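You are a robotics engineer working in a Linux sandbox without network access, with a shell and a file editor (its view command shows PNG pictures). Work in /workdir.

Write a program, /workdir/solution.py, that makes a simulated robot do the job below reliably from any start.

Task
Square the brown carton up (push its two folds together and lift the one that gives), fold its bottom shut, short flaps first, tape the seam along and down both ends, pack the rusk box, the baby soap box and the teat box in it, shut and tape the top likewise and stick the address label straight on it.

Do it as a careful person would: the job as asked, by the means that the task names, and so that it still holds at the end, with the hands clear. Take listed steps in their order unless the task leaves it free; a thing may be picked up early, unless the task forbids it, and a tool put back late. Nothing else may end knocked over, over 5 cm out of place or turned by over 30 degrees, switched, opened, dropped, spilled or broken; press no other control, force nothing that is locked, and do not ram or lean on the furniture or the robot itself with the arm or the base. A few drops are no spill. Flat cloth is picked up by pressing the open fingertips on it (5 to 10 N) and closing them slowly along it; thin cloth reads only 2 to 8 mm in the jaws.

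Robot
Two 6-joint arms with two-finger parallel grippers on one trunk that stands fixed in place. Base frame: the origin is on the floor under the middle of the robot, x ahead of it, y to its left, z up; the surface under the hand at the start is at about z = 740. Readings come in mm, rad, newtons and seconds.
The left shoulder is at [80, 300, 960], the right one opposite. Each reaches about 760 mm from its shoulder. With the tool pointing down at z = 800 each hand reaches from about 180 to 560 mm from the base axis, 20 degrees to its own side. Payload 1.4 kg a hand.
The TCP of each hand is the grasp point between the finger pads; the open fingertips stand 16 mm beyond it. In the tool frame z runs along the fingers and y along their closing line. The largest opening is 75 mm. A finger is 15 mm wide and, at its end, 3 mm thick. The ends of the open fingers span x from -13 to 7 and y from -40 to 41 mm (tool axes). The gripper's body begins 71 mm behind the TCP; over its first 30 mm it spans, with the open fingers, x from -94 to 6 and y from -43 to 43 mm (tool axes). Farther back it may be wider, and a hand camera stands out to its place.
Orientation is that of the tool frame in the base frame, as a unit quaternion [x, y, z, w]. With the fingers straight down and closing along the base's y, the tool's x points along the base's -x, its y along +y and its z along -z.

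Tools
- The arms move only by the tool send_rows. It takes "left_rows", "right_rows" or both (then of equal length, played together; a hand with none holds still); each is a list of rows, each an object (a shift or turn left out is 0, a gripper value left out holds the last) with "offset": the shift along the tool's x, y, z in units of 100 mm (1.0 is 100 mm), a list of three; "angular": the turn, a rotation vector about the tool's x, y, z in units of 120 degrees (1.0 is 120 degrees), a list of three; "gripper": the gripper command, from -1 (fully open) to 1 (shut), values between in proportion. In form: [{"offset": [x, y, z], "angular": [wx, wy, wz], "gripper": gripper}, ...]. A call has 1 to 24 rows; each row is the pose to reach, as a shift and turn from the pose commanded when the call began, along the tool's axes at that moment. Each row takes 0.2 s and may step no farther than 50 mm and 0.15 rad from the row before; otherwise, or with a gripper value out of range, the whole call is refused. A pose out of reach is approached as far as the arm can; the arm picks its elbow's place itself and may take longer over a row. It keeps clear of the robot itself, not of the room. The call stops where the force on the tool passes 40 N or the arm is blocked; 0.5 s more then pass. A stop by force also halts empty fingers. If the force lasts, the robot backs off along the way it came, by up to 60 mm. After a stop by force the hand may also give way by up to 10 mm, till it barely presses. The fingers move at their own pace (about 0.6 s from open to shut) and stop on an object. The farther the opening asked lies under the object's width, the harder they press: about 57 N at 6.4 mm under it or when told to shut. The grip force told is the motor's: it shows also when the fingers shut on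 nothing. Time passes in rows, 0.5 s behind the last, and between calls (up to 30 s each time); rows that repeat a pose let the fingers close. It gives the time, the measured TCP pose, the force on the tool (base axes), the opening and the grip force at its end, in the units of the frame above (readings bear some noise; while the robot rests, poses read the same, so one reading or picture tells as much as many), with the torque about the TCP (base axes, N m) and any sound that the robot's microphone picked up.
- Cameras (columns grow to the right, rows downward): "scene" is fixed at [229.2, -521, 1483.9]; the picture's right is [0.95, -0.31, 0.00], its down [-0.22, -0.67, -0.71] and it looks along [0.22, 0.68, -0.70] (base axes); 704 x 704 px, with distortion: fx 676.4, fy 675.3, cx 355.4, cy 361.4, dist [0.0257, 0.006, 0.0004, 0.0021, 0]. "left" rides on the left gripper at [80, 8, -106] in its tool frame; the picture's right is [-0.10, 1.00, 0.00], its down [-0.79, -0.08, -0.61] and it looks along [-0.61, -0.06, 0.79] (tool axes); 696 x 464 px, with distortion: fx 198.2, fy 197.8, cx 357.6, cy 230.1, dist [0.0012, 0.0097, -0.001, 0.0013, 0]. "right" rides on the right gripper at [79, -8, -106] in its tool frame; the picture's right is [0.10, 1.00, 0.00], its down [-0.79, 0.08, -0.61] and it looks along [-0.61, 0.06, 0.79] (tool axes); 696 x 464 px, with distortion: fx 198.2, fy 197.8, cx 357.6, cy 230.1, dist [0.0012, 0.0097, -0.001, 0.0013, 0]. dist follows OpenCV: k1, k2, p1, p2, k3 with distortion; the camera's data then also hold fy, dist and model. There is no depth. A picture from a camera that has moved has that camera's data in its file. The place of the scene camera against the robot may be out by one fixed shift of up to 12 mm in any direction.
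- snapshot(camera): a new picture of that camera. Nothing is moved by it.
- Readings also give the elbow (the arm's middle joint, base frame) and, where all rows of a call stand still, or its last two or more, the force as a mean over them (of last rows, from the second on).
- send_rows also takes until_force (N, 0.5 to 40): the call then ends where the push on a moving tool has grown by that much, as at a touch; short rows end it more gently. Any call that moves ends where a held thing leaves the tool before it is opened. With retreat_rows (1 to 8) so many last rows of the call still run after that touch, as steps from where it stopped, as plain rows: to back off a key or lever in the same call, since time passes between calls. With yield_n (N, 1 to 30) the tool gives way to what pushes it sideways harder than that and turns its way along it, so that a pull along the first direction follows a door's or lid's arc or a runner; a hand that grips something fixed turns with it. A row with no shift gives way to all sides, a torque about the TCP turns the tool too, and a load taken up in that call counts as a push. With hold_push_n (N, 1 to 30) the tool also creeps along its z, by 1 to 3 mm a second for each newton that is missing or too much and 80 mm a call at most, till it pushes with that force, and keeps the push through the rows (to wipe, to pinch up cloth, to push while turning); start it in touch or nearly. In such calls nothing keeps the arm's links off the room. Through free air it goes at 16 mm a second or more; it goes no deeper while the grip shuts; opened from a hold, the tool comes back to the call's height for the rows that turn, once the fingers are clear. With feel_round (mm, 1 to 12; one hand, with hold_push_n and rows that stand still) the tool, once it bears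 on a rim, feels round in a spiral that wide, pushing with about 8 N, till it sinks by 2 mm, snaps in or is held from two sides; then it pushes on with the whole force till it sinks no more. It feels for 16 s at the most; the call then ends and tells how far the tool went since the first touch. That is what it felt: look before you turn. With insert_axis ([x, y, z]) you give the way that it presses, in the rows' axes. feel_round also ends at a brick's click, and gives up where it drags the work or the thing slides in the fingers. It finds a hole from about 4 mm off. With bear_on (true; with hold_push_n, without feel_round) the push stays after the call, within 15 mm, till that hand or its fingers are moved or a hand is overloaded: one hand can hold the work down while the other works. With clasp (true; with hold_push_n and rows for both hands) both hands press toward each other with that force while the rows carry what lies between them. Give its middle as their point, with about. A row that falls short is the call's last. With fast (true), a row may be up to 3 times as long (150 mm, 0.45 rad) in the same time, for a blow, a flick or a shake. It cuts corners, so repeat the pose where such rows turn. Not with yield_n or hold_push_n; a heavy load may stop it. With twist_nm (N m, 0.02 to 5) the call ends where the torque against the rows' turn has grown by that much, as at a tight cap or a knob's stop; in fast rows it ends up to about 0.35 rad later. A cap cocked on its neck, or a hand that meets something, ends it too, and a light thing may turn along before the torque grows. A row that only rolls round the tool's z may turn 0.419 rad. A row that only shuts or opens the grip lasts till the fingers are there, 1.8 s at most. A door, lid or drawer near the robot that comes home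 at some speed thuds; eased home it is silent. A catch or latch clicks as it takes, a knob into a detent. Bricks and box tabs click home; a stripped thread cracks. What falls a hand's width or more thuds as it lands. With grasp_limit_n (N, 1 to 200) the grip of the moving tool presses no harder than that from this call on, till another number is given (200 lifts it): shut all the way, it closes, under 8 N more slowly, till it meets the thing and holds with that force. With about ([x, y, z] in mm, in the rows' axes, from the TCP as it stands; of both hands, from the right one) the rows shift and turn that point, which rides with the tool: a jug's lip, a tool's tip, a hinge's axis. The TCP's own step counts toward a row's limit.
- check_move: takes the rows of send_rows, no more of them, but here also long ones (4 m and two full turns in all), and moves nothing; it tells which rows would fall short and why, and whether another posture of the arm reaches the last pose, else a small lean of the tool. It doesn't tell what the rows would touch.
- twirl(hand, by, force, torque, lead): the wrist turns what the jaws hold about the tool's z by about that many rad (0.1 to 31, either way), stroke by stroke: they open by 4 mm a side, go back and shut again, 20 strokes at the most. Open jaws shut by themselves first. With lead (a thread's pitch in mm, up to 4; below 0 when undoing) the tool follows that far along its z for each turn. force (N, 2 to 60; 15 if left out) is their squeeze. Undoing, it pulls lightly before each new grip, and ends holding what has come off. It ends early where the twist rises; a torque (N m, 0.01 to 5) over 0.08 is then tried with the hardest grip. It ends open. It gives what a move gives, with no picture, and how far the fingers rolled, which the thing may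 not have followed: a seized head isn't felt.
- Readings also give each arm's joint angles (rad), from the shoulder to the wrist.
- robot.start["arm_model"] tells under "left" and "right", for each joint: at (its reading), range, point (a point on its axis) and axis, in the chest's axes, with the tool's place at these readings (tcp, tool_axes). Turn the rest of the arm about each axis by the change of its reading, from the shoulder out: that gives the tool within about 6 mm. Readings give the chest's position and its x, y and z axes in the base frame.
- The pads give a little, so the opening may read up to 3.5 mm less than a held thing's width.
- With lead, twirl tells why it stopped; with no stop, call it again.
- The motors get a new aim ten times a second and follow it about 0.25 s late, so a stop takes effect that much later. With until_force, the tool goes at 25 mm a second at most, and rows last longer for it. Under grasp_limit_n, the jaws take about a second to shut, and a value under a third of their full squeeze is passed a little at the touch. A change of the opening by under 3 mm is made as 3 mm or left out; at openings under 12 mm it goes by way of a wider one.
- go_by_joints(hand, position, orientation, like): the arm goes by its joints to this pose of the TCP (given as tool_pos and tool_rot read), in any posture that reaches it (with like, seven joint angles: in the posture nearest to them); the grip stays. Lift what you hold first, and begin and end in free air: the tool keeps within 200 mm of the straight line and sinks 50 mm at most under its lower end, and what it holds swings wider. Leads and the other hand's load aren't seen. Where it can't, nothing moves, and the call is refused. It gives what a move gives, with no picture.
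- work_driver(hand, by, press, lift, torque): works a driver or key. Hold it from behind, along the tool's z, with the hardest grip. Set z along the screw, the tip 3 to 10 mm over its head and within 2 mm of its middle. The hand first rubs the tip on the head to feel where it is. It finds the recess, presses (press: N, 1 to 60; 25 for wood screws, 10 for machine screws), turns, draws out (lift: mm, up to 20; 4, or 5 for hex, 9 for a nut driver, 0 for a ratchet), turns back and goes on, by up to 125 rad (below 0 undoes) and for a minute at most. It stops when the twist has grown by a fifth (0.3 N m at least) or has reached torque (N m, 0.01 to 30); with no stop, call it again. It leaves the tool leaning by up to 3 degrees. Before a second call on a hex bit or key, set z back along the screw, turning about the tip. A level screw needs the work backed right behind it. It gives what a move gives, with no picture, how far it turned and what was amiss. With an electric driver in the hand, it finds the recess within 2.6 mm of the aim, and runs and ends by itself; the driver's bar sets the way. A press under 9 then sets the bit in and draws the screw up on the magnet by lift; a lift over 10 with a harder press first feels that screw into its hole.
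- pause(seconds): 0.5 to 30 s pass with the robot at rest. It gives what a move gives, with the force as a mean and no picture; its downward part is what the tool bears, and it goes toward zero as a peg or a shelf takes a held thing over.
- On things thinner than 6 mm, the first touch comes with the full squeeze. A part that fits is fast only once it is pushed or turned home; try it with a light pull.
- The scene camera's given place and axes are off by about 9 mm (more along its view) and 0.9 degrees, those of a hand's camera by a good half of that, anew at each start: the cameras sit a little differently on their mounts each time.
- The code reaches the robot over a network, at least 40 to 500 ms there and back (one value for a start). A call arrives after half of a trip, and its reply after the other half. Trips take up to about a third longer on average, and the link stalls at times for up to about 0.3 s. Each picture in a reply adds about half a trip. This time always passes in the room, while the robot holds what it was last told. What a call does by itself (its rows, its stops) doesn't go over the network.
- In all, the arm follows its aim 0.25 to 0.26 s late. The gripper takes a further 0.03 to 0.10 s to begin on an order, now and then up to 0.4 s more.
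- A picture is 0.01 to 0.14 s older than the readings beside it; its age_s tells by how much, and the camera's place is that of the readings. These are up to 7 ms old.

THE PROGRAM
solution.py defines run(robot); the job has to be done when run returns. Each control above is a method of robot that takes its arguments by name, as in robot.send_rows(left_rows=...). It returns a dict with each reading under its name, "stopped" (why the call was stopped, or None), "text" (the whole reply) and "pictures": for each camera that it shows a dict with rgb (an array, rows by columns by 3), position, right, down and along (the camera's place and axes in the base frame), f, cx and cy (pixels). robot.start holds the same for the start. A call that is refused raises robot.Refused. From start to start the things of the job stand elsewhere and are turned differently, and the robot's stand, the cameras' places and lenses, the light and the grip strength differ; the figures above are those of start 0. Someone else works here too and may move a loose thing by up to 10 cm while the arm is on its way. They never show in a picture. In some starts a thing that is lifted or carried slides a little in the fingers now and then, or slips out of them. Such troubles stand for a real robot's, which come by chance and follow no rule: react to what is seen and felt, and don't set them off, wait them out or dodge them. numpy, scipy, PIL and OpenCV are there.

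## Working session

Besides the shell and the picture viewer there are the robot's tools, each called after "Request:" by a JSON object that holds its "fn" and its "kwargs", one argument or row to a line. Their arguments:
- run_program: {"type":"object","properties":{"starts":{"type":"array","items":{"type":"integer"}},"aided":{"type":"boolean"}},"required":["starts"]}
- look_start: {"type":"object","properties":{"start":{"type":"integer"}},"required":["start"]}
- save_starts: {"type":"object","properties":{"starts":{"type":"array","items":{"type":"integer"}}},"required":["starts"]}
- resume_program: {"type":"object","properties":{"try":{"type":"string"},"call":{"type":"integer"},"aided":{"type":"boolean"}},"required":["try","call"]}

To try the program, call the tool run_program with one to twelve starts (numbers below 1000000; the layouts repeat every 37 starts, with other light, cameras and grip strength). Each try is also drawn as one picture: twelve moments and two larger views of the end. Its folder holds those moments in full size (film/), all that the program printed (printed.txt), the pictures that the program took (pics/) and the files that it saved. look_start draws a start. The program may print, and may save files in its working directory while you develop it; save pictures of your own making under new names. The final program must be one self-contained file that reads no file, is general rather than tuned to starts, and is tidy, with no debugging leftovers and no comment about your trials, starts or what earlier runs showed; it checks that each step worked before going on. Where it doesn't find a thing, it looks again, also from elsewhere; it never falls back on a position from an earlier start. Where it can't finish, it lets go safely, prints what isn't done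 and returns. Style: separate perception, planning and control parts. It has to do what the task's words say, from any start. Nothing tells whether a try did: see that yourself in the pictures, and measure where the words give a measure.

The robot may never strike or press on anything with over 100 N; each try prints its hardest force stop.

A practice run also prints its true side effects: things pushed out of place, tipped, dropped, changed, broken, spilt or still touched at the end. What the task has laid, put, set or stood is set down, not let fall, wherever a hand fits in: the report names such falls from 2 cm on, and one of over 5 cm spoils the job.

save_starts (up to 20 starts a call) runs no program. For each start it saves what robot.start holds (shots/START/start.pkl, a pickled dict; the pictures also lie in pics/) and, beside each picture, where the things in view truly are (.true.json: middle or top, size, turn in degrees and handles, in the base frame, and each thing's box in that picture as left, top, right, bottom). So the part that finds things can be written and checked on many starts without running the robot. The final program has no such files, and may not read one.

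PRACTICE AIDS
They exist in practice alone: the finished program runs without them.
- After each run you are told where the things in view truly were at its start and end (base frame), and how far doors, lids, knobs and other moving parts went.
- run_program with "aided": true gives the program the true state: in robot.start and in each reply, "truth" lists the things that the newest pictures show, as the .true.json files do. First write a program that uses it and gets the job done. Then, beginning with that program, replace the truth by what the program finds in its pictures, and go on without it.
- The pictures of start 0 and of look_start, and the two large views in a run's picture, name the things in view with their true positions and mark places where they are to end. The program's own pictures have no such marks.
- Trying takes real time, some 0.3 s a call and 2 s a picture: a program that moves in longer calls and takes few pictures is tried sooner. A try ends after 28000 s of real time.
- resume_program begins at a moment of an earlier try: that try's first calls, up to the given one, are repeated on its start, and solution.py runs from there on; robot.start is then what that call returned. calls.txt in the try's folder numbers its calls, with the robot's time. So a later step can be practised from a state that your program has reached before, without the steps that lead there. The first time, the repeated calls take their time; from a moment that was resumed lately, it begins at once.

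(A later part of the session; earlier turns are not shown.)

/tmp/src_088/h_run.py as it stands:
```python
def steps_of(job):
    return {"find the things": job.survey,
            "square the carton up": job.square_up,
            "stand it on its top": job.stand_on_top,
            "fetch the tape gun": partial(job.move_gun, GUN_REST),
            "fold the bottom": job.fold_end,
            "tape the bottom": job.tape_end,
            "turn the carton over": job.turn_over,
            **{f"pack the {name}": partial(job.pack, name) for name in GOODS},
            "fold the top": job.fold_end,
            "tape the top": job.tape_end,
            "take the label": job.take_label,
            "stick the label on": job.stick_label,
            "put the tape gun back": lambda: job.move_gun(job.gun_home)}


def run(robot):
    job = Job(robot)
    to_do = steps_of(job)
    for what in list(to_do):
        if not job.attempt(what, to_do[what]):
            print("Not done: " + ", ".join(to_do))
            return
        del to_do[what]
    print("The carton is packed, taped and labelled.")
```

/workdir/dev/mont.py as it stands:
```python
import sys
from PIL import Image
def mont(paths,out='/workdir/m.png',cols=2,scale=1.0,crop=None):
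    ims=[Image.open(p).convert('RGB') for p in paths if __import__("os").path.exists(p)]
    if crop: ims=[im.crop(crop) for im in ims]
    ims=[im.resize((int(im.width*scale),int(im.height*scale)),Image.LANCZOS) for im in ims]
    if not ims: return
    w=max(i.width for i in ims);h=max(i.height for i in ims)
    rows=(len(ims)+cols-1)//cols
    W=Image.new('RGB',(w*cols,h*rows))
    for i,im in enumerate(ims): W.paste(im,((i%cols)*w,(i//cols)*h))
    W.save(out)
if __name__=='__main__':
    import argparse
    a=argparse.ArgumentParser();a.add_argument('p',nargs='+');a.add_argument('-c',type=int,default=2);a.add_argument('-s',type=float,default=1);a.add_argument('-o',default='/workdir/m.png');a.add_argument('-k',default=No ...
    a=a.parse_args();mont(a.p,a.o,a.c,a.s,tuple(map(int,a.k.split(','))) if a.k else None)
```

```bash
cd /workdir; ls runs | tail -8; ls runs/109_start87; cat runs/109_start87/log.txt | head -150
```

```text
106_start25916
107_start25916
108_start25916
109_start22215
109_start25916
109_start29633
109_start3700
109_start87
calls.txt
carried.pkl
carried.png
far_long.pkl
far_long.png
far_short.pkl
far_short.png
film
film.png
log.txt
near_short.pkl
near_short.png
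pics
printed.txt
solution.py
st
state_43.pkl
state_68.pkl
state_80.pkl
state_98.pkl
trouble154.pkl
trouble154.png
trouble173.pkl
trouble173.png
trouble198.pkl
trouble198.png
trouble215.pkl
trouble215.png
v
who.txt
@16 survey r rusk [38,43,55,0,15,0] [-5,-3,0]-1 
@16 survey r baby [45,38,0,0,0,0] [-11,4,0]0 
@16 survey r teat [45,55,0,0,0,0] [-10,-10,0]-0 
@16 survey r labe [20,48,16,25,24,10] [-7,-1,0]-0 
@16 survey r gun [0,0,0,8,52,0] [8,14,0]3 
@16 survey r cart [11,14,33,36,18,0] [-8,6,0]~6 
place pack [360,-42] 185 [24,72]
place turn [435,-45] 138 [37,118,28,36,17,48,30]
place stan [435,-45] 138 [118,18,66,45,53]
place clos [465,-72] 133 [69,126,13,32,30,71]
place gun_ [400,-440] 85 [25,85,47]
place home [519,-494] 181 [50,39]
== find the things: call 43 t 118
== make room: call 43 t 118
@46 square_up r cart [39,40,23,17,18,20,19,26,14] [-2,-3,0]~1 [88,0,0,0,0]
table 740.4914692887196
[135] 0 L[0,0,2]F[-1,-2] Re[-2,-17,78]F[0,2] w2 t0 [4,3,2] -89.0
table 740.2660606173662
[148] 2 L[-1,2,5]F[-7,-10] Re[-4,14,7]F[12,-1] w2 t0 [5,7,7] -90.0
[151] 20 L[-1,-5,5]F[-7,-10] Re[-3,5,1]F[13,1] w18 t0 [5,0,7] -90.0
[153] 36 L[-1,-5,5]F[-7,-10] Re[-3,3,2]F[11,-2] w34 t0 [5,0,7] -90.0
[156] 70.0 L[-1,-5,5]F[-7,-10] Re[-2,0,3]F[9,-11] w69 t0 [5,-1,8] -90.0
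[157] 86  Re[-2,8,3]F[2,-17] w90 t1 [5,-2,8] -90.0
[163] 100  Re[-1,9,2]F[-2,-10] w105 t0 [5,-2,7] -90.0
[167] 138  Re[-6,-13,9]F[8,-22] w135 t0 [4,-11,7] -90.0
[171] 90  Re[1,-2,-6]F[0,2] w95 t0 [4,-11,7] -90.0
[173] 90  Re[0,-26,48]F[-1,3] w83 t0 [4,-11,7] -90.0
@68 square_up l cart [26,13,24,15] [-1,3,-3]~1 [6,1,0,0,0]
== square the carton up: call 68 t 178
@71 stand_on_top l cart [37,36,11] [3,0,-1]~2 [7,1,0,0,1]
@74 glance stand_on_top l cart [43,39,10,18] [0,-1] [3,0,-1]~2
[204] down lw=81 d[-2,1,0] -1.0deg t90
[207] stood lw=81 d[-2,1,0] -1.0deg t90
== stand it on its top: call 80 t 207
@82 take_gun r gun [57,57] [-4,-1,0]0 
@85 glance take_gun r gun [52] [3,1] [-4,-1,0]0
gun roll 0.0 21.8
lowered 0 1.1
@97 set_down r gun [54,54] [0,2,0]-0 
== fetch the tape gun: call 98 t 234
@101 fold_end r cart [37,9,37,19,5,5] [1,0,0]~1 [9,1,-1,1,0]
@103 hold_far_short_flap r cart [31,31,12,16,17,32] [-2,-1,0]~2 [10,1,0,0,2]
@106 glance hold_far_short_flap r cart [33,35,15,18] [1,1] [-2,-1,0]~2
[258] pinched w2.6 w2.6 lw=80 d[1,2,0] -0.2deg t90
[260] carried Le[-2,3,1]F[1,-1,-2] Re[-3,1,2]F[2,0,-3] lb=-8 lw=90 rb=9 d[-4,3,0] -1.0deg t90
[265] near short 16 miss 4 Le[-14,12,-4]F[4,-3,-2] Re[5,-4,4]F[0,2,-3] lb=11 lw=90 rb=10 d[-2,3,1] 0.0deg t90
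[267] near short 32 miss 3 Le[-15,13,-6]F[4,-3,-2] Re[8,-6,4]F[-2,2,-2] lb=27 lw=90 rb=11 d[2,3,0] 0.0deg t90
[268] near short 48 miss 2 Le[-11,9,-6]F[3,-2,-1] Re[7,-5,4]F[-1,2,-2] lb=48 lw=89 rb=11 d[2,3,0] 0.0deg t90
[270] near short 64 miss 3 Le[-8,6,-4]F[3,-2,-1] Re[5,-3,3]F[-1,2,-2] lb=65 lw=89 rb=11 d[2,3,0] 0.0deg t90
[271] near short 80 miss 3 Le[-6,4,-1]F[3,-2,-4] Re[3,-3,2]F[0,1,-2] lb=81 lw=90 rb=11 d[3,4,0] 0.0deg t90
[277] shut Le[1,-7,4]F[1,1,-3] Re[3,-3,2]F[0,1,-1] lb=81 lw=90 rb=11 d[3,4,0] 0.0deg t90
[278] near short 100 miss 4 Le[4,-9,5]F[0,1,-3] lb=101 lw=90 rb=11 d[3,4,0] 0.0deg t90
[282] near short 130 miss 5 Le[7,-7,4]F[-1,1,-1] Re[-4,2,-1]F[2,-1,-1] lb=135 lw=90 rb=11 d[2,5,0] 0.0deg t90
[283] near short 163 miss 2 Le[11,-9,2]F[-2,2,0] Re[-8,6,-2]F[3,-2,-1] lb=160 lw=90 rb=11 d[2,6,0] 0.0deg t90
[293] pinched Re[-6,3,-2]F[2,-1,-1] w2.6 w2.6 lb=86 lw=87 rb=11 d[7,1,0] 2.0deg t90
[294] far long 0 Re[-6,4,-1]F[2,-1,-1] lb=86 lw=88 rb=12 d[7,3,0] 1.0deg t90
[299] far short 20 miss 5 Le[-3,5,-8]F[2,-2,0] Re[15,-12,5]F[-3,5,-2] lb=86 lw=87 rb=16 d[4,2,0] 0.0deg t90
[300] far short 36 miss 3 Le[-3,5,-8]F[2,-2,0] Re[16,-13,4]F[-3,5,-2] lb=86 lw=87 rb=34 d[3,2,0] 0.0deg t90
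[303] far short 54 miss 5 Le[-2,4,-6]F[1,-1,1] Re[21,-16,8]F[-3,8,-7] lb=86 lw=87 rb=48 d[3,2,0] 0.0deg t90
[305] far short 72 miss 5 Le[1,5,-4]F[0,-2,0] Re[27,-14,13]F[-3,9,-12] bt=3 lb=86 lw=88 rb=66 d[2,5,0] 0.0deg t90
[307] far short 90 miss 3 Le[3,5,-1]F[0,-2,0] Re[24,-10,9]F[-4,6,-8] lb=86 lw=87 rb=95 d[1,6,0] -1.0deg t90
[311] far long 58 bb=56 lb=86 lw=88 rb=89 d[6,-2,2] -1.0deg t89
[316] far long 65.0 Le[2,-2,5]F[-5,1,0] bb=62 lb=88 lw=91 rb=87 d[15,1,7] 0.0deg t87
[322] pressed Re[7,6,8]F[0,0,-6] bb=65 lb=89 lw=92 rb=87 d[11,-1,0] 0.0deg t90
[324] left it Re[7,6,8]F[0,0,-6] bb=65 lb=89 lw=92 rb=87 d[11,-1,0] 0.0deg t90
TROUBLE @154 the jaws did not get the flap fold_end:2187 fold_near_long_flap:1989 pinch:1912 shut_on:1690
@161 fold_end r cart [26,26,19,3,6,12] [1,2,0]~28 [-4,85,40,2,52]
@164 fold_end l cart [23,22,4,9,7] [0,1,0]~25 [-3,80,46,2,50]
@167 fold_end r cart [27,26,13,12,16,2] [1,0,0]~19 [-3,89,56,2,51]
[372] pressed Le[3,-2,1]F[-1,1,-3] Re[8,5,5]F[-1,-1,-3] bb=57 lb=89 lw=92 rb=86 d[0,-16,0] -3.1deg t90
TROUBLE @173 the jaws did not get the flap fold_end:2187 fold_near_long_flap:1989 pinch:1912 shut_on:1690
@180 fold_end r cart [5,3,8,9,20,22] NO [-3,85,47,2,47]
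@183 fold_end r cart [5,3,6,29,22,6] [1,1,0]~20 [-3,84,53,1,50]
@185 fold_end r cart [31,4,9,3,5,4] [-1,0,0]~8 [-3,84,71,1,50]
@188 fold_end l cart [27,27,10,9,9,5] [-3,2,0]~3 [-3,85,85,4,49]
@191 fold_end r cart [30,9,30,9,6,11] [1,1,0]~3 [-2,85,85,1,51]
[434] pressed Re[9,4,5]F[-1,-1,-3] bb=57 lb=89 lw=92 rb=86 d[-1,-13,0] -3.3deg t90
[442] pinched Le[-11,-9,-1]F[1,7,4] Re[18,11,10]F[-2,-2,-5] w3.0 w0.0 bb=49 lb=87 lw=90 rb=86 d[-11,-31,0] -7.3deg t90
[447] near long 80 Le[5,-1,29]F[0,-7,-11] Re[14,0,5]F[-3,1,-2] bb=65 bt=8 fb=58 lb=89 lw=92 rb=89 d[-20,-31,10] -23.3deg t99
TROUBLE @198 the near long flap does not give fold_end:2187 fold_near_long_flap:1991 roll_long_flap:1966
@205 fold_end r cart [6,5,7,7,10,7] NO [-2,85,47,1,47]
@208 fold_end r cart [4,10,6,13,12] NO [-2,85,47,1,47]
@211 fold_end r cart [3,7,8,13,8,5] NO [-2,85,47,1,47]
@213 fold_end r cart [3,7,6,19,19,6] NO [-2,85,47,1,47]
@215 fold_end r cart [6,6,5] NO [-2,85,47,1,47]
TROUBLE @215 the carton is not to be seen fold_end:2176 find:1129
FAIL gave up fold the bottom
```

```bash
cd /workdir; wc -l src/*; cat src/g_job.py | sed -n 1,420p
```

```text
   150 src/a_geometry.py
   157 src/b_arm.py
   231 src/c_room.py
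   189 src/d_control.py
   475 src/e_vision.py
   270 src/f_poses.py
   168 src/f_zlayout.py
   620 src/g_job.py
    26 src/h_run.py
  2286 total
# ---------------------------------------------------- the steps of the job

class Job:
    def __init__(self, robot):
        self.room = Room()
        self.arms = Arms(robot, self.room)
        self.eyes = Eyes(self.arms)
        self.layout, self.is_retry = None, False

    def approach(self, hand, name, standoff, jaws, spread=LOOSE):
        """Takes a hand near a thing and looks again from there, since the thing may have been moved meanwhile."""
        for _ in range(3):
            before = self.eyes.pose_of(name)
            self.arms.travel(hand, standoff(), jaws)
            if near(before, self.eyes.find(name, hand, spread, here=True), 15, 0.15):
                self.arms.travel(hand, standoff(), jaws)
                return
        raise Trouble(f"the {name} does not stay in its place")

    def reach_for(self, hand, name, grip, back, jaws, spread=LOOSE):
        """Brings a hand along its fingers to the pose grip() at a thing; where the thing is gone by then, it begins anew."""
        last = np.eye(4)
        for _ in range(3):
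            self.approach(hand, name, lambda: eased(hand, backed(grip(), back)), jaws, spread)
            standoff, T = self.arms.aim[hand], grip()
            self.arms.line(hand, T, step=12)
            if near(last, T, 8, 0.08) or self.eyes.is_in_place(name, hand, spread):
                return T
            self.arms.line(hand, standoff, step=12)
            last = T
        raise Trouble(f"the {name} does not stay in its place")

    def shut_on(self, hand, what, width, tolerance, force=200):
        self.arms.grip(hand, 0, grasp_limit_n=force)
        if not DRY and abs(self.arms.opening[hand] - width) > tolerance:
            raise Trouble(f"the jaws did not get the {what}")

    def take_gun(self, grip):
        """Grips the tape gun; close to the robot's stand the hand leans away from it, and the gun rights itself in the jaws."""
        def leaning_grip():
            poses = [self.eyes.pose_of("gun") @ pose(grip[:3, 3], rot(X, roll) @ grip[:3, :3]) for roll in range(0, 22, 3)]
            return max(poses, key=lambda T: min(self.layout.room_by_stand(T), 17))

        T = self.reach_for(RIGHT, "gun", leaning_grip, 82, GUN_JAWS)
        self.shut_on(RIGHT, "tape gun", 22, 4 + 26 * abs(T[2, 1]))
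        log('gun roll', round(T[2, 1], 2), self.arms.opening[RIGHT])
        self.arms.take_up(RIGHT, "gun", grip)

    def let_go(self, hand, place):
        held = self.arms.held.pop(hand)
        self.room.place(held.name, place)
        self.arms.grip(hand, max(self.arms.opening[hand] + 8, GUN_JAWS))

    def set_down(self, hand, place):
        arms, name, T = self.arms, self.arms.held[hand].name, eased(hand, place @ self.arms.held[hand].grip)
        arms.travel(hand, eased(hand, raised(T, 55)), step=25, turn=0.12)
        arms.lower(hand, T)
        self.let_go(hand, place)
        arms.line(hand, eased(hand, backed(arms.aim[hand], 80)), step=15)
        if not near(self.eyes.find(name, hand, here=True), place, 25, 0.25):
            raise Trouble(f"the {name} does not lie where it was put")

    def back_off(self):
        """Takes the hands clear of the work and puts back what they carry, or notes where it fell."""
        arms = self.arms
        for hand in HANDS[::-1]:
            if hand in arms.held and arms.opening[hand] < arms.held[hand].width - 6:
                lost = arms.held.pop(hand)
                self.room.lay_out(lost.name, shadow(arms.read[hand] @ inv(lost.grip)))
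            with suppress(Trouble):
                arms.withdraw(hand)
        for hand in sorted(HANDS[::-1], key=arms.held.__contains__) * 2:
            with suppress(Trouble):
                if hand in arms.held and arms.held[hand].name != "label":
                    self.set_down(hand, arms.held[hand].origin)
                arms.park(hand)

    def attempt(self, what, step):
        """Does a step, beginning it anew after a trouble; tells whether it was done."""
        for count in range(4):
            self.is_retry = count > 0
            try:
                step()
                return True
            except Trouble as trouble:
                print(f"Trying to {what}: {trouble}")
                trouble_note(self, trouble)
                self.back_off()
        return False

    def raise_fold(self, F, angles, effort=1.0):
        """Leads the right fold along its arc; tells how far the fingertips lag behind, in the axes of F."""
        arms, way = self.arms, [fold_lift(F, deg) for deg in angles]
        arms.line(RIGHT, [arms.leaning(RIGHT, T, [(effort * fold_load(F, deg), tip_of(T))]) for deg, T in zip(angles, way)], step=7)
        fold_note(self, F, angles[-1])
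        return (tip_of(way[-1]) - tip_of(arms.read[RIGHT])) @ F[:3, :3] * (not DRY)

    def open_folds(self, F):
        """Pushes the folds together and lifts the right one till the layers part; tells where the carton proved to be."""
        arms, height = self.arms, -5
        F = raised(F, arms.feel_down(RIGHT, fold_lift(F, 0, 14, -1)) * (not DRY) + 1)
        log('table', F[2, 3])
        for effort in np.linspace(1.2, 1.4, 9):
            G = raised(F, height)
            arms.settle(RIGHT, fold_lift(G, 2, 10))
            lag = self.raise_fold(G, (2,), effort)[1]
            if lag > -26:
                G = G @ pose(-Y * (lag + 7))
                lag = self.raise_fold(G, (2, 10, 20), effort)[1]
                if lag > -22:
                    lag = self.raise_fold(G, (28, 36), effort)[1]
                if -15 < lag < 3:
                    return G
                arms.line(RIGHT, [fold_lift(G, deg) for deg in (20, 10, 4)], step=8)
            arms.line(RIGHT, fold_lift(G, 2, 14), step=8)
            # Fingertips set too low lift both layers and are held back; set too high, they run on over the fold.
            height += 2.7 if lag > 0 else -2
        raise Trouble("the carton does not open")

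    def bar_left_fold(self, F):
        """Sets the left fingertips against the fold, first nudging the flat carton away from the feeder; tells its place."""
        arms = self.arms
        arms.travel(LEFT, eased(LEFT, fold_stop(F, 10, 50, 0)), jaws=0)
        F = raised(F, arms.feel_down(LEFT, fold_stop(F, 10, 0, 0)) * (not DRY))
        log('table', F[2, 3])
        arms.line(LEFT, [fold_stop(F, 10, 2, 0), fold_stop(F, -max(self.feeder_overlap(), 8), 2, 0)], step=6)
        F = F @ pose(Y * (F[:3, 1] @ (tip_of(arms.read[LEFT]) - tip_of(fold_stop(F, 0, 0, 0)))))
        fold_note(self, F, 0)
        stop = fold_stop(F, 3, 0)
        arms.line(LEFT, [fold_stop(F, 5, 8, 0), fold_stop(F, 4, 10), raised(stop, -2)], step=6)
        arms.line(LEFT, arms.leaning(LEFT, stop, [(F[:3, :3] @ (0, -8, -11), tip_of(stop))]), step=6)
        return raised(F, TABLE - F[2, 3])

    def feeder_overlap(self):
        """How far the flat carton has to go from the feeder for the left hand to lean between them."""
        aside = app(inv(footing(self.room.carton)), self.room.things["feeder"][0][:3, 3])[1]
        return np.clip(92 + HALF_LENGTH + FEEDER[1] / 2 - aside, 0, 27) * (aside > HALF_LENGTH)

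    def drag(self, name, goal, points, force):
        """Fingertips press on a thing, each hand's at its point, and take it over the table toward a goal."""
        arms, start, blocks, aims = self.arms, self.eyes.pose_of(name), self.room.blocks(but=(name, "table")), {}
        way = [between(start, goal, f) for f in np.linspace(0, 1, 6)]
        touches = {hand: best_touch(hand, pad_touches(hand, goal, point), [raised(start, 35), *way], blocks, 20)
                   for hand, point in points.items()}
        for hand, T in touches.items():
            arms.travel(hand, eased(hand, raised(start @ T, 35)), jaws=0)
        for hand, T in touches.items():
            higher = arms.feel_down(hand, start @ T, step=3) * (not DRY)
            log('higher', hand, round(higher, 1))
            path = [raised(G @ T, higher) for G in way]
            pull = 0.45 * unit(tip_of(path[-1]) - tip_of(path[0]))
            aims[hand] = [arms.leaning(hand, U, [(force * (pull * (U is not path[0]) - Z), tip_of(U))]) for U in path]
        arms.lines(aims, step=8, turn=0.06)
        self.room.place(name, goal)
        note(self, "slid", "slid" + name[:3])
        arms.lines({hand: [arms.read[hand], eased(hand, raised(arms.read[hand], 50))] for hand in points}, step=10)

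    def slide(self, name, goal, is_fine, points, force, spread=LOOSE):
        """Drags a thing toward a goal till it is seen in a place that is fine."""
        for _ in range(4):
            self.drag(name, goal, points, force)
            self.arms.park(RIGHT)
            if is_fine(self.eyes.find(name, LEFT, spread)):
                return
        raise Trouble(f"the {name} does not slide into its place")

    def make_room(self):
        """Moves aside the boxes that lie where the carton is to go, and brings the carton to where it can be opened."""
        def has_room(C):
            F = C @ inv(lying_pose(np.eye(4), 2))
            log('open', ints(list(layout.opening_margins(F))))
            return layout.can_open(F) and min(layout.opening_margins(F)) > 0

        layout = self.layout
        for name in filter(layout.is_in_the_way, GOODS):
            self.arms.park(RIGHT)
            self.pick(name)
            self.set_down(LEFT, layout.aside(self.arms.held[LEFT]))
        if not layout.can_open(footing(self.room.carton)):
            self.arms.park(RIGHT)
            self.eyes.find("carton", LEFT)
            self.slide("carton", lying_pose(layout.flat, 2), has_room, FLAT_POINTS, 9)

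    def square_up(self):
        """Opens the flat carton and bends it on beyond square, since it springs back."""
        arms, carton = self.arms, self.room.carton
        if carton.skew < 80:
            self.eyes.tell_apart([(lying_pose(shadow(footing(carton)), deg), 90 - deg) for deg in range(2, 83, 10)])
        ajar = 88 - carton.skew
        arms.travel(LEFT, eased(LEFT, fold_stop(footing(carton), 10, 50, 0)), jaws=0)
        self.approach(RIGHT, "carton", lambda: fold_lift(footing(carton), ajar, 14 + self.feeder_overlap(), 80), 0)
        F = self.bar_left_fold(footing(carton))
        if ajar < 12:
            F, ajar = self.open_folds(F), 45
        else:
            arms.settle(RIGHT, fold_lift(F, ajar, 12))
        carton.pose, carton.skew = lying_pose(F, 50), 40.0
        self.raise_fold(F, np.linspace(ajar, 70, 5))
        if self.raise_fold(F, (78, 86))[2] > 9:
            raise Trouble("the fold slipped from the fingers")
        arms.line(LEFT, [fold_stop(F, 3, 8), fold_stop(F, 30, 70), eased(LEFT, fold_stop(F, 170, 170))], step=20)
        self.raise_fold(F, (93, 100))
        self.raise_fold(F, (112, 124, 138))
        self.raise_fold(F, (124, 112, 100, 90), 0.3)
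        arms.line(RIGHT, fold_lift(F, 90, 25, 50), step=12)
        carton.pose, carton.skew = lying_pose(F, 82), 8.0
        fold_note(self, F, 90)
        arms.park(RIGHT)
        self.eyes.find("carton", LEFT, LYING)
        if abs(carton.skew) > 22:
            raise Trouble("the carton does not stay square")

    def stand_on_top(self):
        """Lifts the lying carton by a bottom flap and stands it on its open top."""
        arms, carton = self.arms, self.room.carton
        if self.is_retry:
            self.eyes.tell_apart([(carton.pose, carton.skew), (self.layout.standing, carton.skew)])
            if carton.pose[2, 2] > 0.5:
                return
        self.reach_for(LEFT, "carton", lambda: roof_hook(carton.squared_about("far long"), 0), 45, 50, LYING)
        start, end = carton.squared_about("far long"), self.layout.standing
        arms.line(LEFT, [roof_hook(start, deg) for deg in (TIPPED / 2, TIPPED)], jaws=16, step=10)
        self.shut_on(LEFT, "flap", CARD, 2.3)
        arms.line(LEFT, [roof_pinch(C) for C in way_onto_top(start, end)], step=12, turn=0.08)
        carton.pose = end @ inv(start) @ carton.pose
        note(self, "down")
        arms.grip(LEFT, 40)
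        arms.line(LEFT, backed(roof_pinch(end), 45), step=12)
        note(self, "stood")

    def hold_far_short_flap(self, goal, drag):
        """Pinches the far short flap, and drags the carton to the goal by it if need be."""
        arms, carton = self.arms, self.room.carton
        self.reach_for(RIGHT, "carton", lambda: far_short_pinch(carton.squared_about("far short"), carton.flaps["far short"]), 45, 50, OPEN)
        self.shut_on(RIGHT, "flap", CARD, 2.3)
        if drag:
            way = [between(carton.pose, goal, f) for f in np.linspace(0, 1, 6)]
            arms.line(RIGHT, [far_short_pinch(C, carton.flaps["far short"]) for C in way], step=12, turn=0.07)
            carton.pose = goal
            note(self, "dragged")
            self.eyes.find("carton", LEFT, OPEN)

    def carry(self, goal):
        """Takes the carton by the near short flap as well, pulls it square and sets it down, keeping hold."""
        carton = self.room.carton
        self.pinch(LEFT, near_short_pinch(carton.squared_about("near short"), carton.flaps["near short"]))
        note(self, "pinched")
        way = [raised(between(carton.pose, goal, f), 8) for f in np.linspace(0, 1, 6)] + [goal]
        self.arms.lines({LEFT: [*map(near_short_pinch, way, np.linspace(carton.flaps["near short"], -10, len(way)))],
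                         RIGHT: [*map(far_short_pinch, way, np.linspace(carton.flaps["far short"], 10, len(way)))]}, step=12, turn=0.07)
        carton.pose, carton.skew, carton.flaps["far short"] = goal, 0.0, 10
        note(self, "carried", "carried")

    def pinch(self, hand, T, opening=50):
        """Takes a flap between the jaws."""
        self.arms.travel(hand, eased(hand, backed(T, 45)), jaws=opening)
        self.arms.line(hand, T, step=12)
        self.shut_on(hand, "flap", CARD, 2.3)

    def push_flap(self, hand, side, push, angles, held_at):
        """One hand pushes a flap over while the other steadies the carton by its pinch."""
        arms, C, holder = self.arms, self.room.carton.pose, OTHER[hand]
        for deg in angles:
            given = (tip_of(arms.read[holder]) - tip_of(held_at)) * (1, 1, 0) * (not DRY)
            T = moved(push(C, deg), given)
            (force, _), = load = flap_load(C, side, deg, T)
            miss = arms.servo(hand, T, load, along={holder: arms.leaning(holder, held_at, [(-force * (1, 1, 0), tip_of(held_at))])})
            note(self, f"{side} {deg} miss {miss:.0f}", deg == angles[-1] and side.replace(" ", "_"))
            if miss > (9 if deg == angles[-1] else 15) and not DRY:
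                raise Trouble(f"the {side} flap does not give")
            self.room.carton.bend(side, deg)

    def fold_near_short_flap(self):
        """Begins with both short flaps in the jaws, and bends the near one so far in that it stays shut."""
        arms, C = self.arms, self.room.carton.pose
        arms.line(LEFT, near_short_fork(C, -5), jaws=FORK, step=5)
        self.push_flap(LEFT, "near short", near_short_fork, (16, 32, 48, 64, 80), far_short_pinch(C, 10))
        arms.bias[LEFT] *= 0
        arms.line(LEFT, moved(near_short_fork(C, 82), -C[:3, 0] * FORK / 3), step=5)
        arms.line(LEFT, near_short_push(C, 84), jaws=0, turn=0.12)
        note(self, "shut")
        self.push_flap(LEFT, "near short", near_short_push, (100, 130, 163), far_short_pinch(C, 10))
        arms.line(LEFT, [near_short_push(C, deg) for deg in (140, 115, 90, 60)], step=12, turn=0.1)

    def fold_far_flaps(self):
        """Begins with the far short flap in the right jaws, unless it is down; folds it, and the far long flap over it."""
        arms, C, flaps = self.arms, self.room.carton.pose, self.room.carton.flaps
        way_out = [moved(far_short_fork(C, 90), C[:3, :3] @ shift) for shift in ((0, 0, 12), (0, -15, 45), (0, -20, 70))]
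        self.pinch(LEFT, long_pinch(C, "far long", flaps["far long"]))
        note(self, "pinched")
        self.roll_long_flap("far long", 0)
        if flaps["far short"] < FOLDED:
            arms.line(RIGHT, far_short_fork(C, flaps["far short"] - 2), jaws=FORK, step=5)
        else:
            arms.travel(RIGHT, way_out[-1], jaws=FORK)
            arms.line(RIGHT, way_out[::-1], step=12)
        angles = [deg for deg in (20, 36, 54, 72) if deg > flaps["far short"]] + [90]
        self.push_flap(RIGHT, "far short", far_short_fork, angles, long_pinch(C, "far long", 0))
        arms.bias[LEFT] *= 0
        self.roll_long_flap("far long", 58)
        arms.line(RIGHT, way_out, step=12)
        self.roll_long_flap("far long", HANDED_OVER)
        self.hold_far_long_flap()
        self.leave_long_flap("far long")

    def roll_long_flap(self, side, goal):
        """Turns the pinched flap about its hinge."""
        arms, carton = self.arms, self.room.carton
        arms.line(LEFT, [long_pinch(carton.pose, side, deg) for deg in np.linspace(carton.flaps[side], goal, 5)[1:]], turn=0.08)
        note(self, f"{side} {goal}")
        if np.linalg.norm(tip_of(arms.read[LEFT]) - tip_of(arms.aim[LEFT])) > 24:
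            raise Trouble(f"the {side} flap does not give")
        carton.bend(side, goal)

    def leave_long_flap(self, side):
        carton = self.room.carton
        self.arms.grip(LEFT, 14)
        self.arms.line(LEFT, backed(long_pinch(carton.pose, side, carton.flaps[side]), 37), step=12)
        note(self, "left it", side.replace(" ", "_"))

    def press(self, hand, T, force, **pace):
        self.arms.line(hand, self.arms.leaning(hand, T, [(-Z * force, tip_of(T))]), **{"step": 8, **pace})

    def hold_far_long_flap(self):
        C = self.room.carton.pose
        self.arms.travel(RIGHT, far_long_press(C, HANDED_OVER, 30), jaws=0)
        self.press(RIGHT, far_long_press(C, HANDED_OVER), 6)
        note(self, "pressed")

    def fold_near_long_flap(self):
        """Begins with the right fingertips on the far long flap, and leaves both long flaps ajar over the short ones."""
        carton, C = self.room.carton, self.room.carton.pose
        self.press(RIGHT, far_long_press(C, 90), 10)
        carton.bend("far long", 90)
        self.pinch(LEFT, long_pinch(C, "near long", carton.flaps["near long"]))
        note(self, "pinched")
        self.roll_long_flap("near long", 80)
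        self.roll_long_flap("near long", SPRUNG)
        self.leave_long_flap("near long")
        self.arms.line(RIGHT, [far_long_press(C, deg) for deg in (75, 60, 45)] + [far_long_press(C, 45, 45)], step=10)
        carton.flaps["far long"] = 45

    def hold_seam(self):
        """Presses both long flaps shut with the left fingertips."""
        arms, carton = self.arms, self.room.carton
        arms.park(RIGHT)
        if not carton.taped:
            carton.flaps.update({side: min(carton.flaps[side], 50) for side in ("near long", "far long")})
        self.approach(LEFT, "carton", lambda: raised(seam_hold(carton.pose, SPRUNG)[0], 40), 75, AJAR)
        for deg in (SPRUNG, 50, 62, 75, 90):
            T, opening = seam_hold(carton.pose, deg)
            self.press(LEFT, T, 13 * sind(deg) * (deg > SPRUNG), jaws=opening)
            note(self, f"landing {deg}")
        carton.flaps.update({"near long": 90, "far long": 90})
        note(self, "held", "held")

    def gun_aim(self, roller, nose, force=np.zeros(3)):
        """The right hand's aim for a roller that exerts this force; both in the carton's frame."""
        C = self.room.carton.pose
        G = gun_at(C, roller + self.gun_offset, nose)
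        loads = [(Z * GUN_WEIGHT, app(G, GUN_CENTRE)), (C[:3, :3] @ force, app(G, ROLLER))]
        return self.arms.leaning(RIGHT, G @ GUN_WORK_GRIP, loads)

    def roller_place(self):
        return app(inv(self.room.carton.pose) @ self.arms.read[RIGHT] @ inv(GUN_WORK_GRIP), ROLLER)

    def roll_tape(self, stops):
        """Rolls from stop to stop; each reading corrects the surface's place and the pull that the tape needs."""
        for start, stop in zip(stops, stops[1:]):
            aims = []
            for s in np.linspace(start, stop, 2 + int(abs(stop - start) / 12))[1:]:
                roller, normal, ahead = seam_path(s)
                aims.append(self.gun_aim(roller, seam_nose(s), self.pull * ahead - seam_pressure(s) * normal))
            self.arms.line(RIGHT, aims, step=7, turn=0.1)
            error = (self.roller_place() - roller - self.gun_offset) * (not DRY)
            self.pull = np.clip(self.pull - 0.12 * error @ ahead, -2, 3)
            if max(abs(normal)) > 0.99:
                self.gun_offset = np.clip(self.gun_offset + 0.7 * (error @ normal) * normal, -18, 18)
            gun_note(self, f"s{stop} e{error @ ahead:.0f},{error @ normal:.0f} p{self.pull:.1f}")
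            if error @ ahead < -28:
                raise Trouble("the roller is stuck")

    def roll_over_edge(self, s):
        """Goes straight on from s till the roller sinks over the edge, which tells where the next face is."""
        roller, normal, ahead = seam_path(s)
        level = self.roller_place() @ normal
        for run in range(10, 54, 7):
            self.arms.line(RIGHT, self.gun_aim(roller + run * ahead, seam_nose(s + run), self.pull * ahead - 4.5 * normal), step=7, turn=0.1)
            sunk = np.clip(level - self.roller_place() @ normal, 0, ROLLER_RADIUS)
            gun_note(self, f"edge {s + run} sunk {sunk:.0f}")
            if sunk > 6 and not DRY or DRY and run > 20:
                beyond = abs(ahead) @ (END, 0, TOP) + np.sqrt(sunk * (2 * ROLLER_RADIUS - sunk))
                self.gun_offset += ((self.roller_place() - self.gun_offset) @ ahead - beyond) * ahead * (not DRY)
                return
        raise Trouble("the tape gun does not get over the carton's edge")

    def bring_gun(self):
        """Takes the tape gun to where the tape begins, and makes sure that it has not slid in the jaws on the way."""
        self.gun_offset, self.pull = np.zeros(3), 0.0
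        self.take_gun(GUN_WORK_GRIP)
        before = self.eyes.gun_hub()
        self.arms.lift(RIGHT, 120)
        self.arms.travel(RIGHT, moved(self.gun_aim(*TAPE_STANDOFF), self.room.carton.pose[:3, :3] @ (12, 0, 30)))
        self.arms.line(RIGHT, self.gun_aim(*TAPE_STANDOFF), step=7)
        after = self.eyes.gun_hub()
        log('hub', (before & after).sum() / (before | after).sum())
        if not DRY and (before & after).sum() < 0.88 * (before | after).sum():
            raise Trouble("the tape gun has slid in the jaws")

    def tape_seam(self):
        arms, C = self.arms, self.room.carton.pose
        arms.line(RIGHT, self.gun_aim(seam_path(TAPE_START)[0] + 10 * X, 20), step=7)
        self.roll_tape((TAPE_START, TAPE_START, -157, -142))
        self.roll_over_edge(-142)
        self.gun_offset += 5 * Z
        self.roll_tape((-122, -118, -105, -80, -40))
        self.room.carton.taped = True
        arms.line(LEFT, raised(seam_hold(C)[0], 50), step=10)
        arms.travel(LEFT, side_hold(C, 30), jaws=0)
        self.press(LEFT, side_hold(C), 12)
```

```bash
cd /workdir; sed -n 420,620p src/g_job.py; cat src/h_run.py
```

```text
        self.press(LEFT, side_hold(C), 12)
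        note(self, "side")
        self.roll_tape((-40, 20, 70, 96))
        self.roll_over_edge(96)
        self.roll_tape((132, 140, 152, 166, TAPE_END))
        arms.heard.clear()
        arms.line(RIGHT, [self.gun_aim(*roller) for roller in TAPE_CUT], step=12)
        if not DRY and not any("snap" in sound for sound in arms.heard):
            raise Trouble("the tape did not part")
        arms.line(LEFT, side_hold(C, 40), step=10)

    def tumble(self, way, axle):
        """Clasps the carton between the fingertips, at both ends of an axle across it, and takes it along way(its pose)."""
        arms, carton, slack = self.arms, self.room.carton, 0.0
        normals = {hand: SIDE[hand] * Y for hand in HANDS}

        def aim(hand, C, out, push=0):
            T = C @ moved(touches[hand], normals[hand] * out)
            return arms.leaning(hand, T, [(-push * C[:3, :3] @ normals[hand], tip_of(T))])

        for _ in range(3):
            before = carton.pose
            touches = {hand: best_touch(hand, wall_touches(before, axle, n), [before @ pose(20 * n), *way(before)],
                                        self.room.blocks(but=("carton",))) for hand, n in normals.items()}
            for hand in HANDS[::-1]:
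                self.approach(hand, "carton", lambda: aim(hand, carton.pose, 20), 0, SHUT)
            if near(before, carton.pose, 12, 0.1):
                break
        arms.lines({hand: aim(hand, carton.pose, 2) for hand in HANDS}, step=8)
        for C in [carton.pose] * 2 + way(carton.pose):
            arms.lines({hand: aim(hand, C, slack, 9) for hand in HANDS}, step=10, turn=0.1)
            beyond = np.mean([normals[hand] @ (tip_of(inv(C) @ arms.read[hand]) - tip_of(touches[hand])) for hand in HANDS])
            slack += 0.7 * (beyond - slack) * (not DRY)
            carton.pose = C
            note(self, f"clasp {beyond:.0f}"); tumble_note(self, C)
            if slack < -14:
                raise Trouble("the carton is not between the hands")
        arms.lines({hand: aim(hand, C, slack + 2) for hand in HANDS}, step=4)
        arms.lines({hand: aim(hand, C, 22) for hand in HANDS}, step=10)

    def turn_over(self):
        """Two quarter turns, by way of the far short wall onto the taped bottom."""
        carton = self.room.carton
        if self.is_retry:
            self.eyes.tell_apart([(settled(carton.pose, quarters), 0.0) for quarters in range(3)])
        if carton.pose[2, 2] > 0.5:
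            self.tumble(self.layout.way_to_packing, -10 * Z)
            carton.pose = settled(carton.pose, 1)
            self.eyes.find("carton", RIGHT, SHUT)
        if carton.pose[2, 2] > -0.5:
            self.tumble(partial(way_upright, self.layout.packing), -28 * Z)
            carton.pose = settled(carton.pose, 2)
        self.arms.park(RIGHT)
        self.room.carton = Carton(self.eyes.find("carton", LEFT, SHUT) @ pose((0, 0, 0), rot(Y, 180)), False)

    def pick(self, name):
        """Lifts a box, first sliding it out where it is hemmed in or too far for an upright hand."""
        def checked_grip():
            if layout.room_to_grip(name, self.eyes.pose_of(name), grip) < 0:
                raise Trouble(f"there is no room for the fingers round the {name}")
            return self.eyes.pose_of(name) @ grip

        def has_room(T):
            return layout.room_to_grip(name, T, layout.best_grip(name, T)) > 4

        layout, size = self.layout, GOODS[name]
        if not has_room(self.eyes.pose_of(name)) and not has_room(self.eyes.find(name, LEFT)):
            goal, point = layout.in_the_open(name)
            self.slide(name, goal, has_room, {LEFT: point}, 8)
        grip = layout.best_grip(name, self.eyes.pose_of(name))
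        log('pick', name, grip[2, :2].round(2), round(layout.room_to_grip(name, self.eyes.pose_of(name), grip)))
        self.reach_for(LEFT, name, checked_grip, 82, 75)
        self.shut_on(LEFT, name, size[1] - 1, 4 + size[2] * abs(grip[2, 1]), force=10)
        self.arms.take_up(LEFT, name, grip)
        self.arms.lift(LEFT, 80)

    def stow(self, name):
        """Sets the held box down in the carton."""
        arms, carton, way = self.arms, self.room.carton, stowing_way(name)
        self.reach_for(LEFT, "carton", lambda: eased(LEFT, carton.pose @ way[0]), 42, None, OPEN)
        way = [arms.aim[LEFT]] + [eased(LEFT, carton.pose @ T) for T in way[1:]]
        arms.line(LEFT, way[1:-1], step=15)
        arms.lower(LEFT, way[-1])
        note(self, "down", name.split()[0], "left")
        self.let_go(LEFT, carton.pose @ berth(name))
        arms.line(LEFT, way[::-1] + [eased(LEFT, raised(way[0], 42))], step=15)

    def pack(self, name):
        self.pick(name)
        self.stow(name)
        if (abs(inv(self.room.carton.pose) @ self.eyes.find(name, LEFT, here=True))[:2, 3] > (HALF_LENGTH, HALF_WIDTH)).any():
            raise Trouble(f"the {name} is not in the carton")

    def fold_end(self):
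        """Folds the flaps that are not folded yet."""
        carton = self.room.carton
        goal = self.layout.bottom if carton.other_end_open else self.layout.top
        for name in () if carton.other_end_open else GOODS:
            self.room.take_out(name)
        carton.flaps.update(carton.creased)
        for hand in (RIGHT, LEFT, RIGHT) if self.is_retry else (RIGHT,):
            self.arms.park(OTHER[hand])
            self.eyes.find("carton", hand, BENT if self.is_retry else OPEN)
        if carton.flaps["far short"] < FOLDED:
            near_is_open = carton.flaps["near short"] < FOLDED
            self.hold_far_short_flap(goal, not (carton.other_end_open and near_is_open))
            if near_is_open:
                self.carry(goal)
                self.fold_near_short_flap()
        if carton.flaps["far long"] < 20:
            self.fold_far_flaps()
        else:
            self.hold_far_long_flap()
        self.fold_near_long_flap()

    def is_taped(self):
        self.eyes.find("carton", LEFT, SHUT)
        for hand, line, normal in TAPE_LINES:
            self.arms.park(OTHER[hand])
            if not self.eyes.sees_tape(hand, line, normal):
                return False
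        return True

    def tape_end(self):
        if self.room.carton.taped and self.is_taped():
            return
        self.hold_seam()
        self.bring_gun()
        self.tape_seam()
        self.set_down(RIGHT, self.layout.gun_rest)
        if not self.is_taped():
            raise Trouble("the tape does not cover the seam and both ends")

    def peel_label(self):
        """After a stop it keeps hold and draws again, more slowly, since the glue has the fingers already."""
        way = peeling_way(self.eyes.pose_of("label"))
        try:
            self.arms.line(LEFT, way, step=7)
        except Trouble:
            self.arms.line(LEFT, way, step=3)

    def take_label(self):
        """Peels the label off its feeder, first sliding the carton out of the hand's way."""
        def has_room(C):
            return min(self.layout.labelling_margins(C)) > 5

        arms, C = self.arms, self.room.carton.pose
        arms.park(RIGHT)
        if not has_room(C):
            self.slide("carton", best_place(C, self.layout.labelling_margins, 25), has_room, LID_POINTS, 10, SHUT)
        self.reach_for(LEFT, "label", lambda: label_pinch(self.eyes.pose_of("label")), 50, 46)
        self.shut_on(LEFT, "label", 0, 2)
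        note(self, "pinched label")
        self.peel_label()
        if not DRY and self.eyes.looks_white("label", LEFT):
            raise Trouble("the label did not come off its feeder")
        arms.take_up(LEFT, "label", LABEL_GRIP)
        note(self, "peeled", "peeled", "left")

    def lay_label(self):
        """Lays the label down from its free end, where the right fingertips pin it while the left ones let go."""
        arms, carton = self.arms, self.room.carton
        for _ in range(2):
            self.approach(RIGHT, "carton", lambda: label_dab(carton.pose @ LABEL_SPOT @ pose(-50 * Y), 100, 60), 0, SHUT)
            S = carton.pose @ LABEL_SPOT
            arms.travel(LEFT, label_hold(S, 100))
        del arms.held[LEFT]
        note(self, "above", "above", "right")
        arms.line(LEFT, [label_hold(S, height) for height in (66, 50, 30, 14, 9)], step=6)
        note(self, "laid", "laid", "right")
        arms.line(RIGHT, label_dab(S, 45, 15))
        self.press(RIGHT, label_dab(S, 45), 6)
        arms.grip(LEFT, 14)
        arms.line(LEFT, [S @ pose(shift) @ LABEL_GRIP for shift in ((-19, 0, 9), (-60, 0, 14), (-80, 0, 60))], step=6)
        arms.park(LEFT)

    def stick_label(self):
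        """Lays the label on the carton and dabs it on all over."""
        arms, carton = self.arms, self.room.carton
        if LEFT in arms.held:
            self.lay_label()
        else:
            self.approach(RIGHT, "carton", lambda: label_dab(carton.pose @ LABEL_SPOT, 25, 60), 50, SHUT)
        S = carton.pose @ LABEL_SPOT
        for x in (25, 0, -25, -45):
            arms.line(RIGHT, [raised(arms.read[RIGHT], 14), label_dab(S, x, 14)], jaws=50)
            self.press(RIGHT, label_dab(S, x), 7)
        arms.line(RIGHT, label_dab(S, 0, 70))
        self.room.place("stuck label", S)
        if not near(self.eyes.find("stuck label", RIGHT), S, 30, 0.15):
            raise Trouble("the label is not straight on its spot")

    def move_gun(self, goal):
        self.take_gun(GUN_CARRY_GRIP)
        self.arms.lift(RIGHT, 55)
        self.set_down(RIGHT, goal)
        self.arms.park(RIGHT)

    def survey(self):
        self.eyes.survey(3 if self.is_retry else 1)
        self.layout = Layout(self.room)
def steps_of(job):
    return {"find the things": job.survey,
            "make room": job.make_room,
            "square the carton up": job.square_up,
            "stand it on its top": job.stand_on_top,
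            "fetch the tape gun": lambda: job.move_gun(job.layout.gun_rest),
            "fold the bottom": job.fold_end,
            "tape the bottom": job.tape_end,
            "turn the carton over": job.turn_over,
            **{f"pack the {name}": partial(job.pack, name) for name in GOODS},
            "fold the top": job.fold_end,
            "tape the top": job.tape_end,
            "take the label": job.take_label,
            "stick the label on": job.stick_label,
            "put the tape gun back": lambda: job.move_gun(job.layout.gun_home)}


def run(robot):
    job = Job(robot)
    to_do = steps_of(job)
    for what in list(to_do):
        if not job.attempt(what, to_do[what]):
            print("Not done: " + ", ".join(to_do))
            return
        del to_do[what]
    print("The carton is packed, taped and labelled.")
```

```bash
cd /workdir; python3 dev/mont.py runs/109_start87/far_long.png runs/109_start87/trouble154.png runs/109_start87/trouble173.png runs/109_start87/trouble198.png -c 1 -s 0.8; python3 -c "
from PIL import Image; print(Image.open('/workdir/m.png').size)"; sed -n 145,176p runs/109_start87/calls.txt | cut -c1-260
```

```text
(563, 2252)
145 315.6 s send_rows
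146 320.0 s send_rows
147 321.8 s send_rows
148 322.9 s send_rows
149 324.5 s send_rows
150 324.8 s snapshot
151 326.6 s send_rows
152 331.0 s send_rows
153 332.6 s send_rows
154 334.0 s send_rows
155 334.2 s snapshot
156 337.6 s send_rows
157 340.0 s send_rows
158 344.2 s send_rows
159 347.4 s send_rows
160 350.5 s send_rows
161 350.8 s snapshot
162 354.8 s send_rows
163 357.7 s send_rows
164 357.9 s snapshot
165 361.6 s send_rows
166 365.6 s send_rows
167 365.9 s snapshot
168 370.5 s send_rows
169 372.4 s send_rows
170 374.0 s send_rows
171 377.0 s send_rows
172 378.6 s send_rows
173 380.0 s send_rows
174 380.2 s snapshot
175 383.2 s send_rows
176 385.6 s send_rows
```

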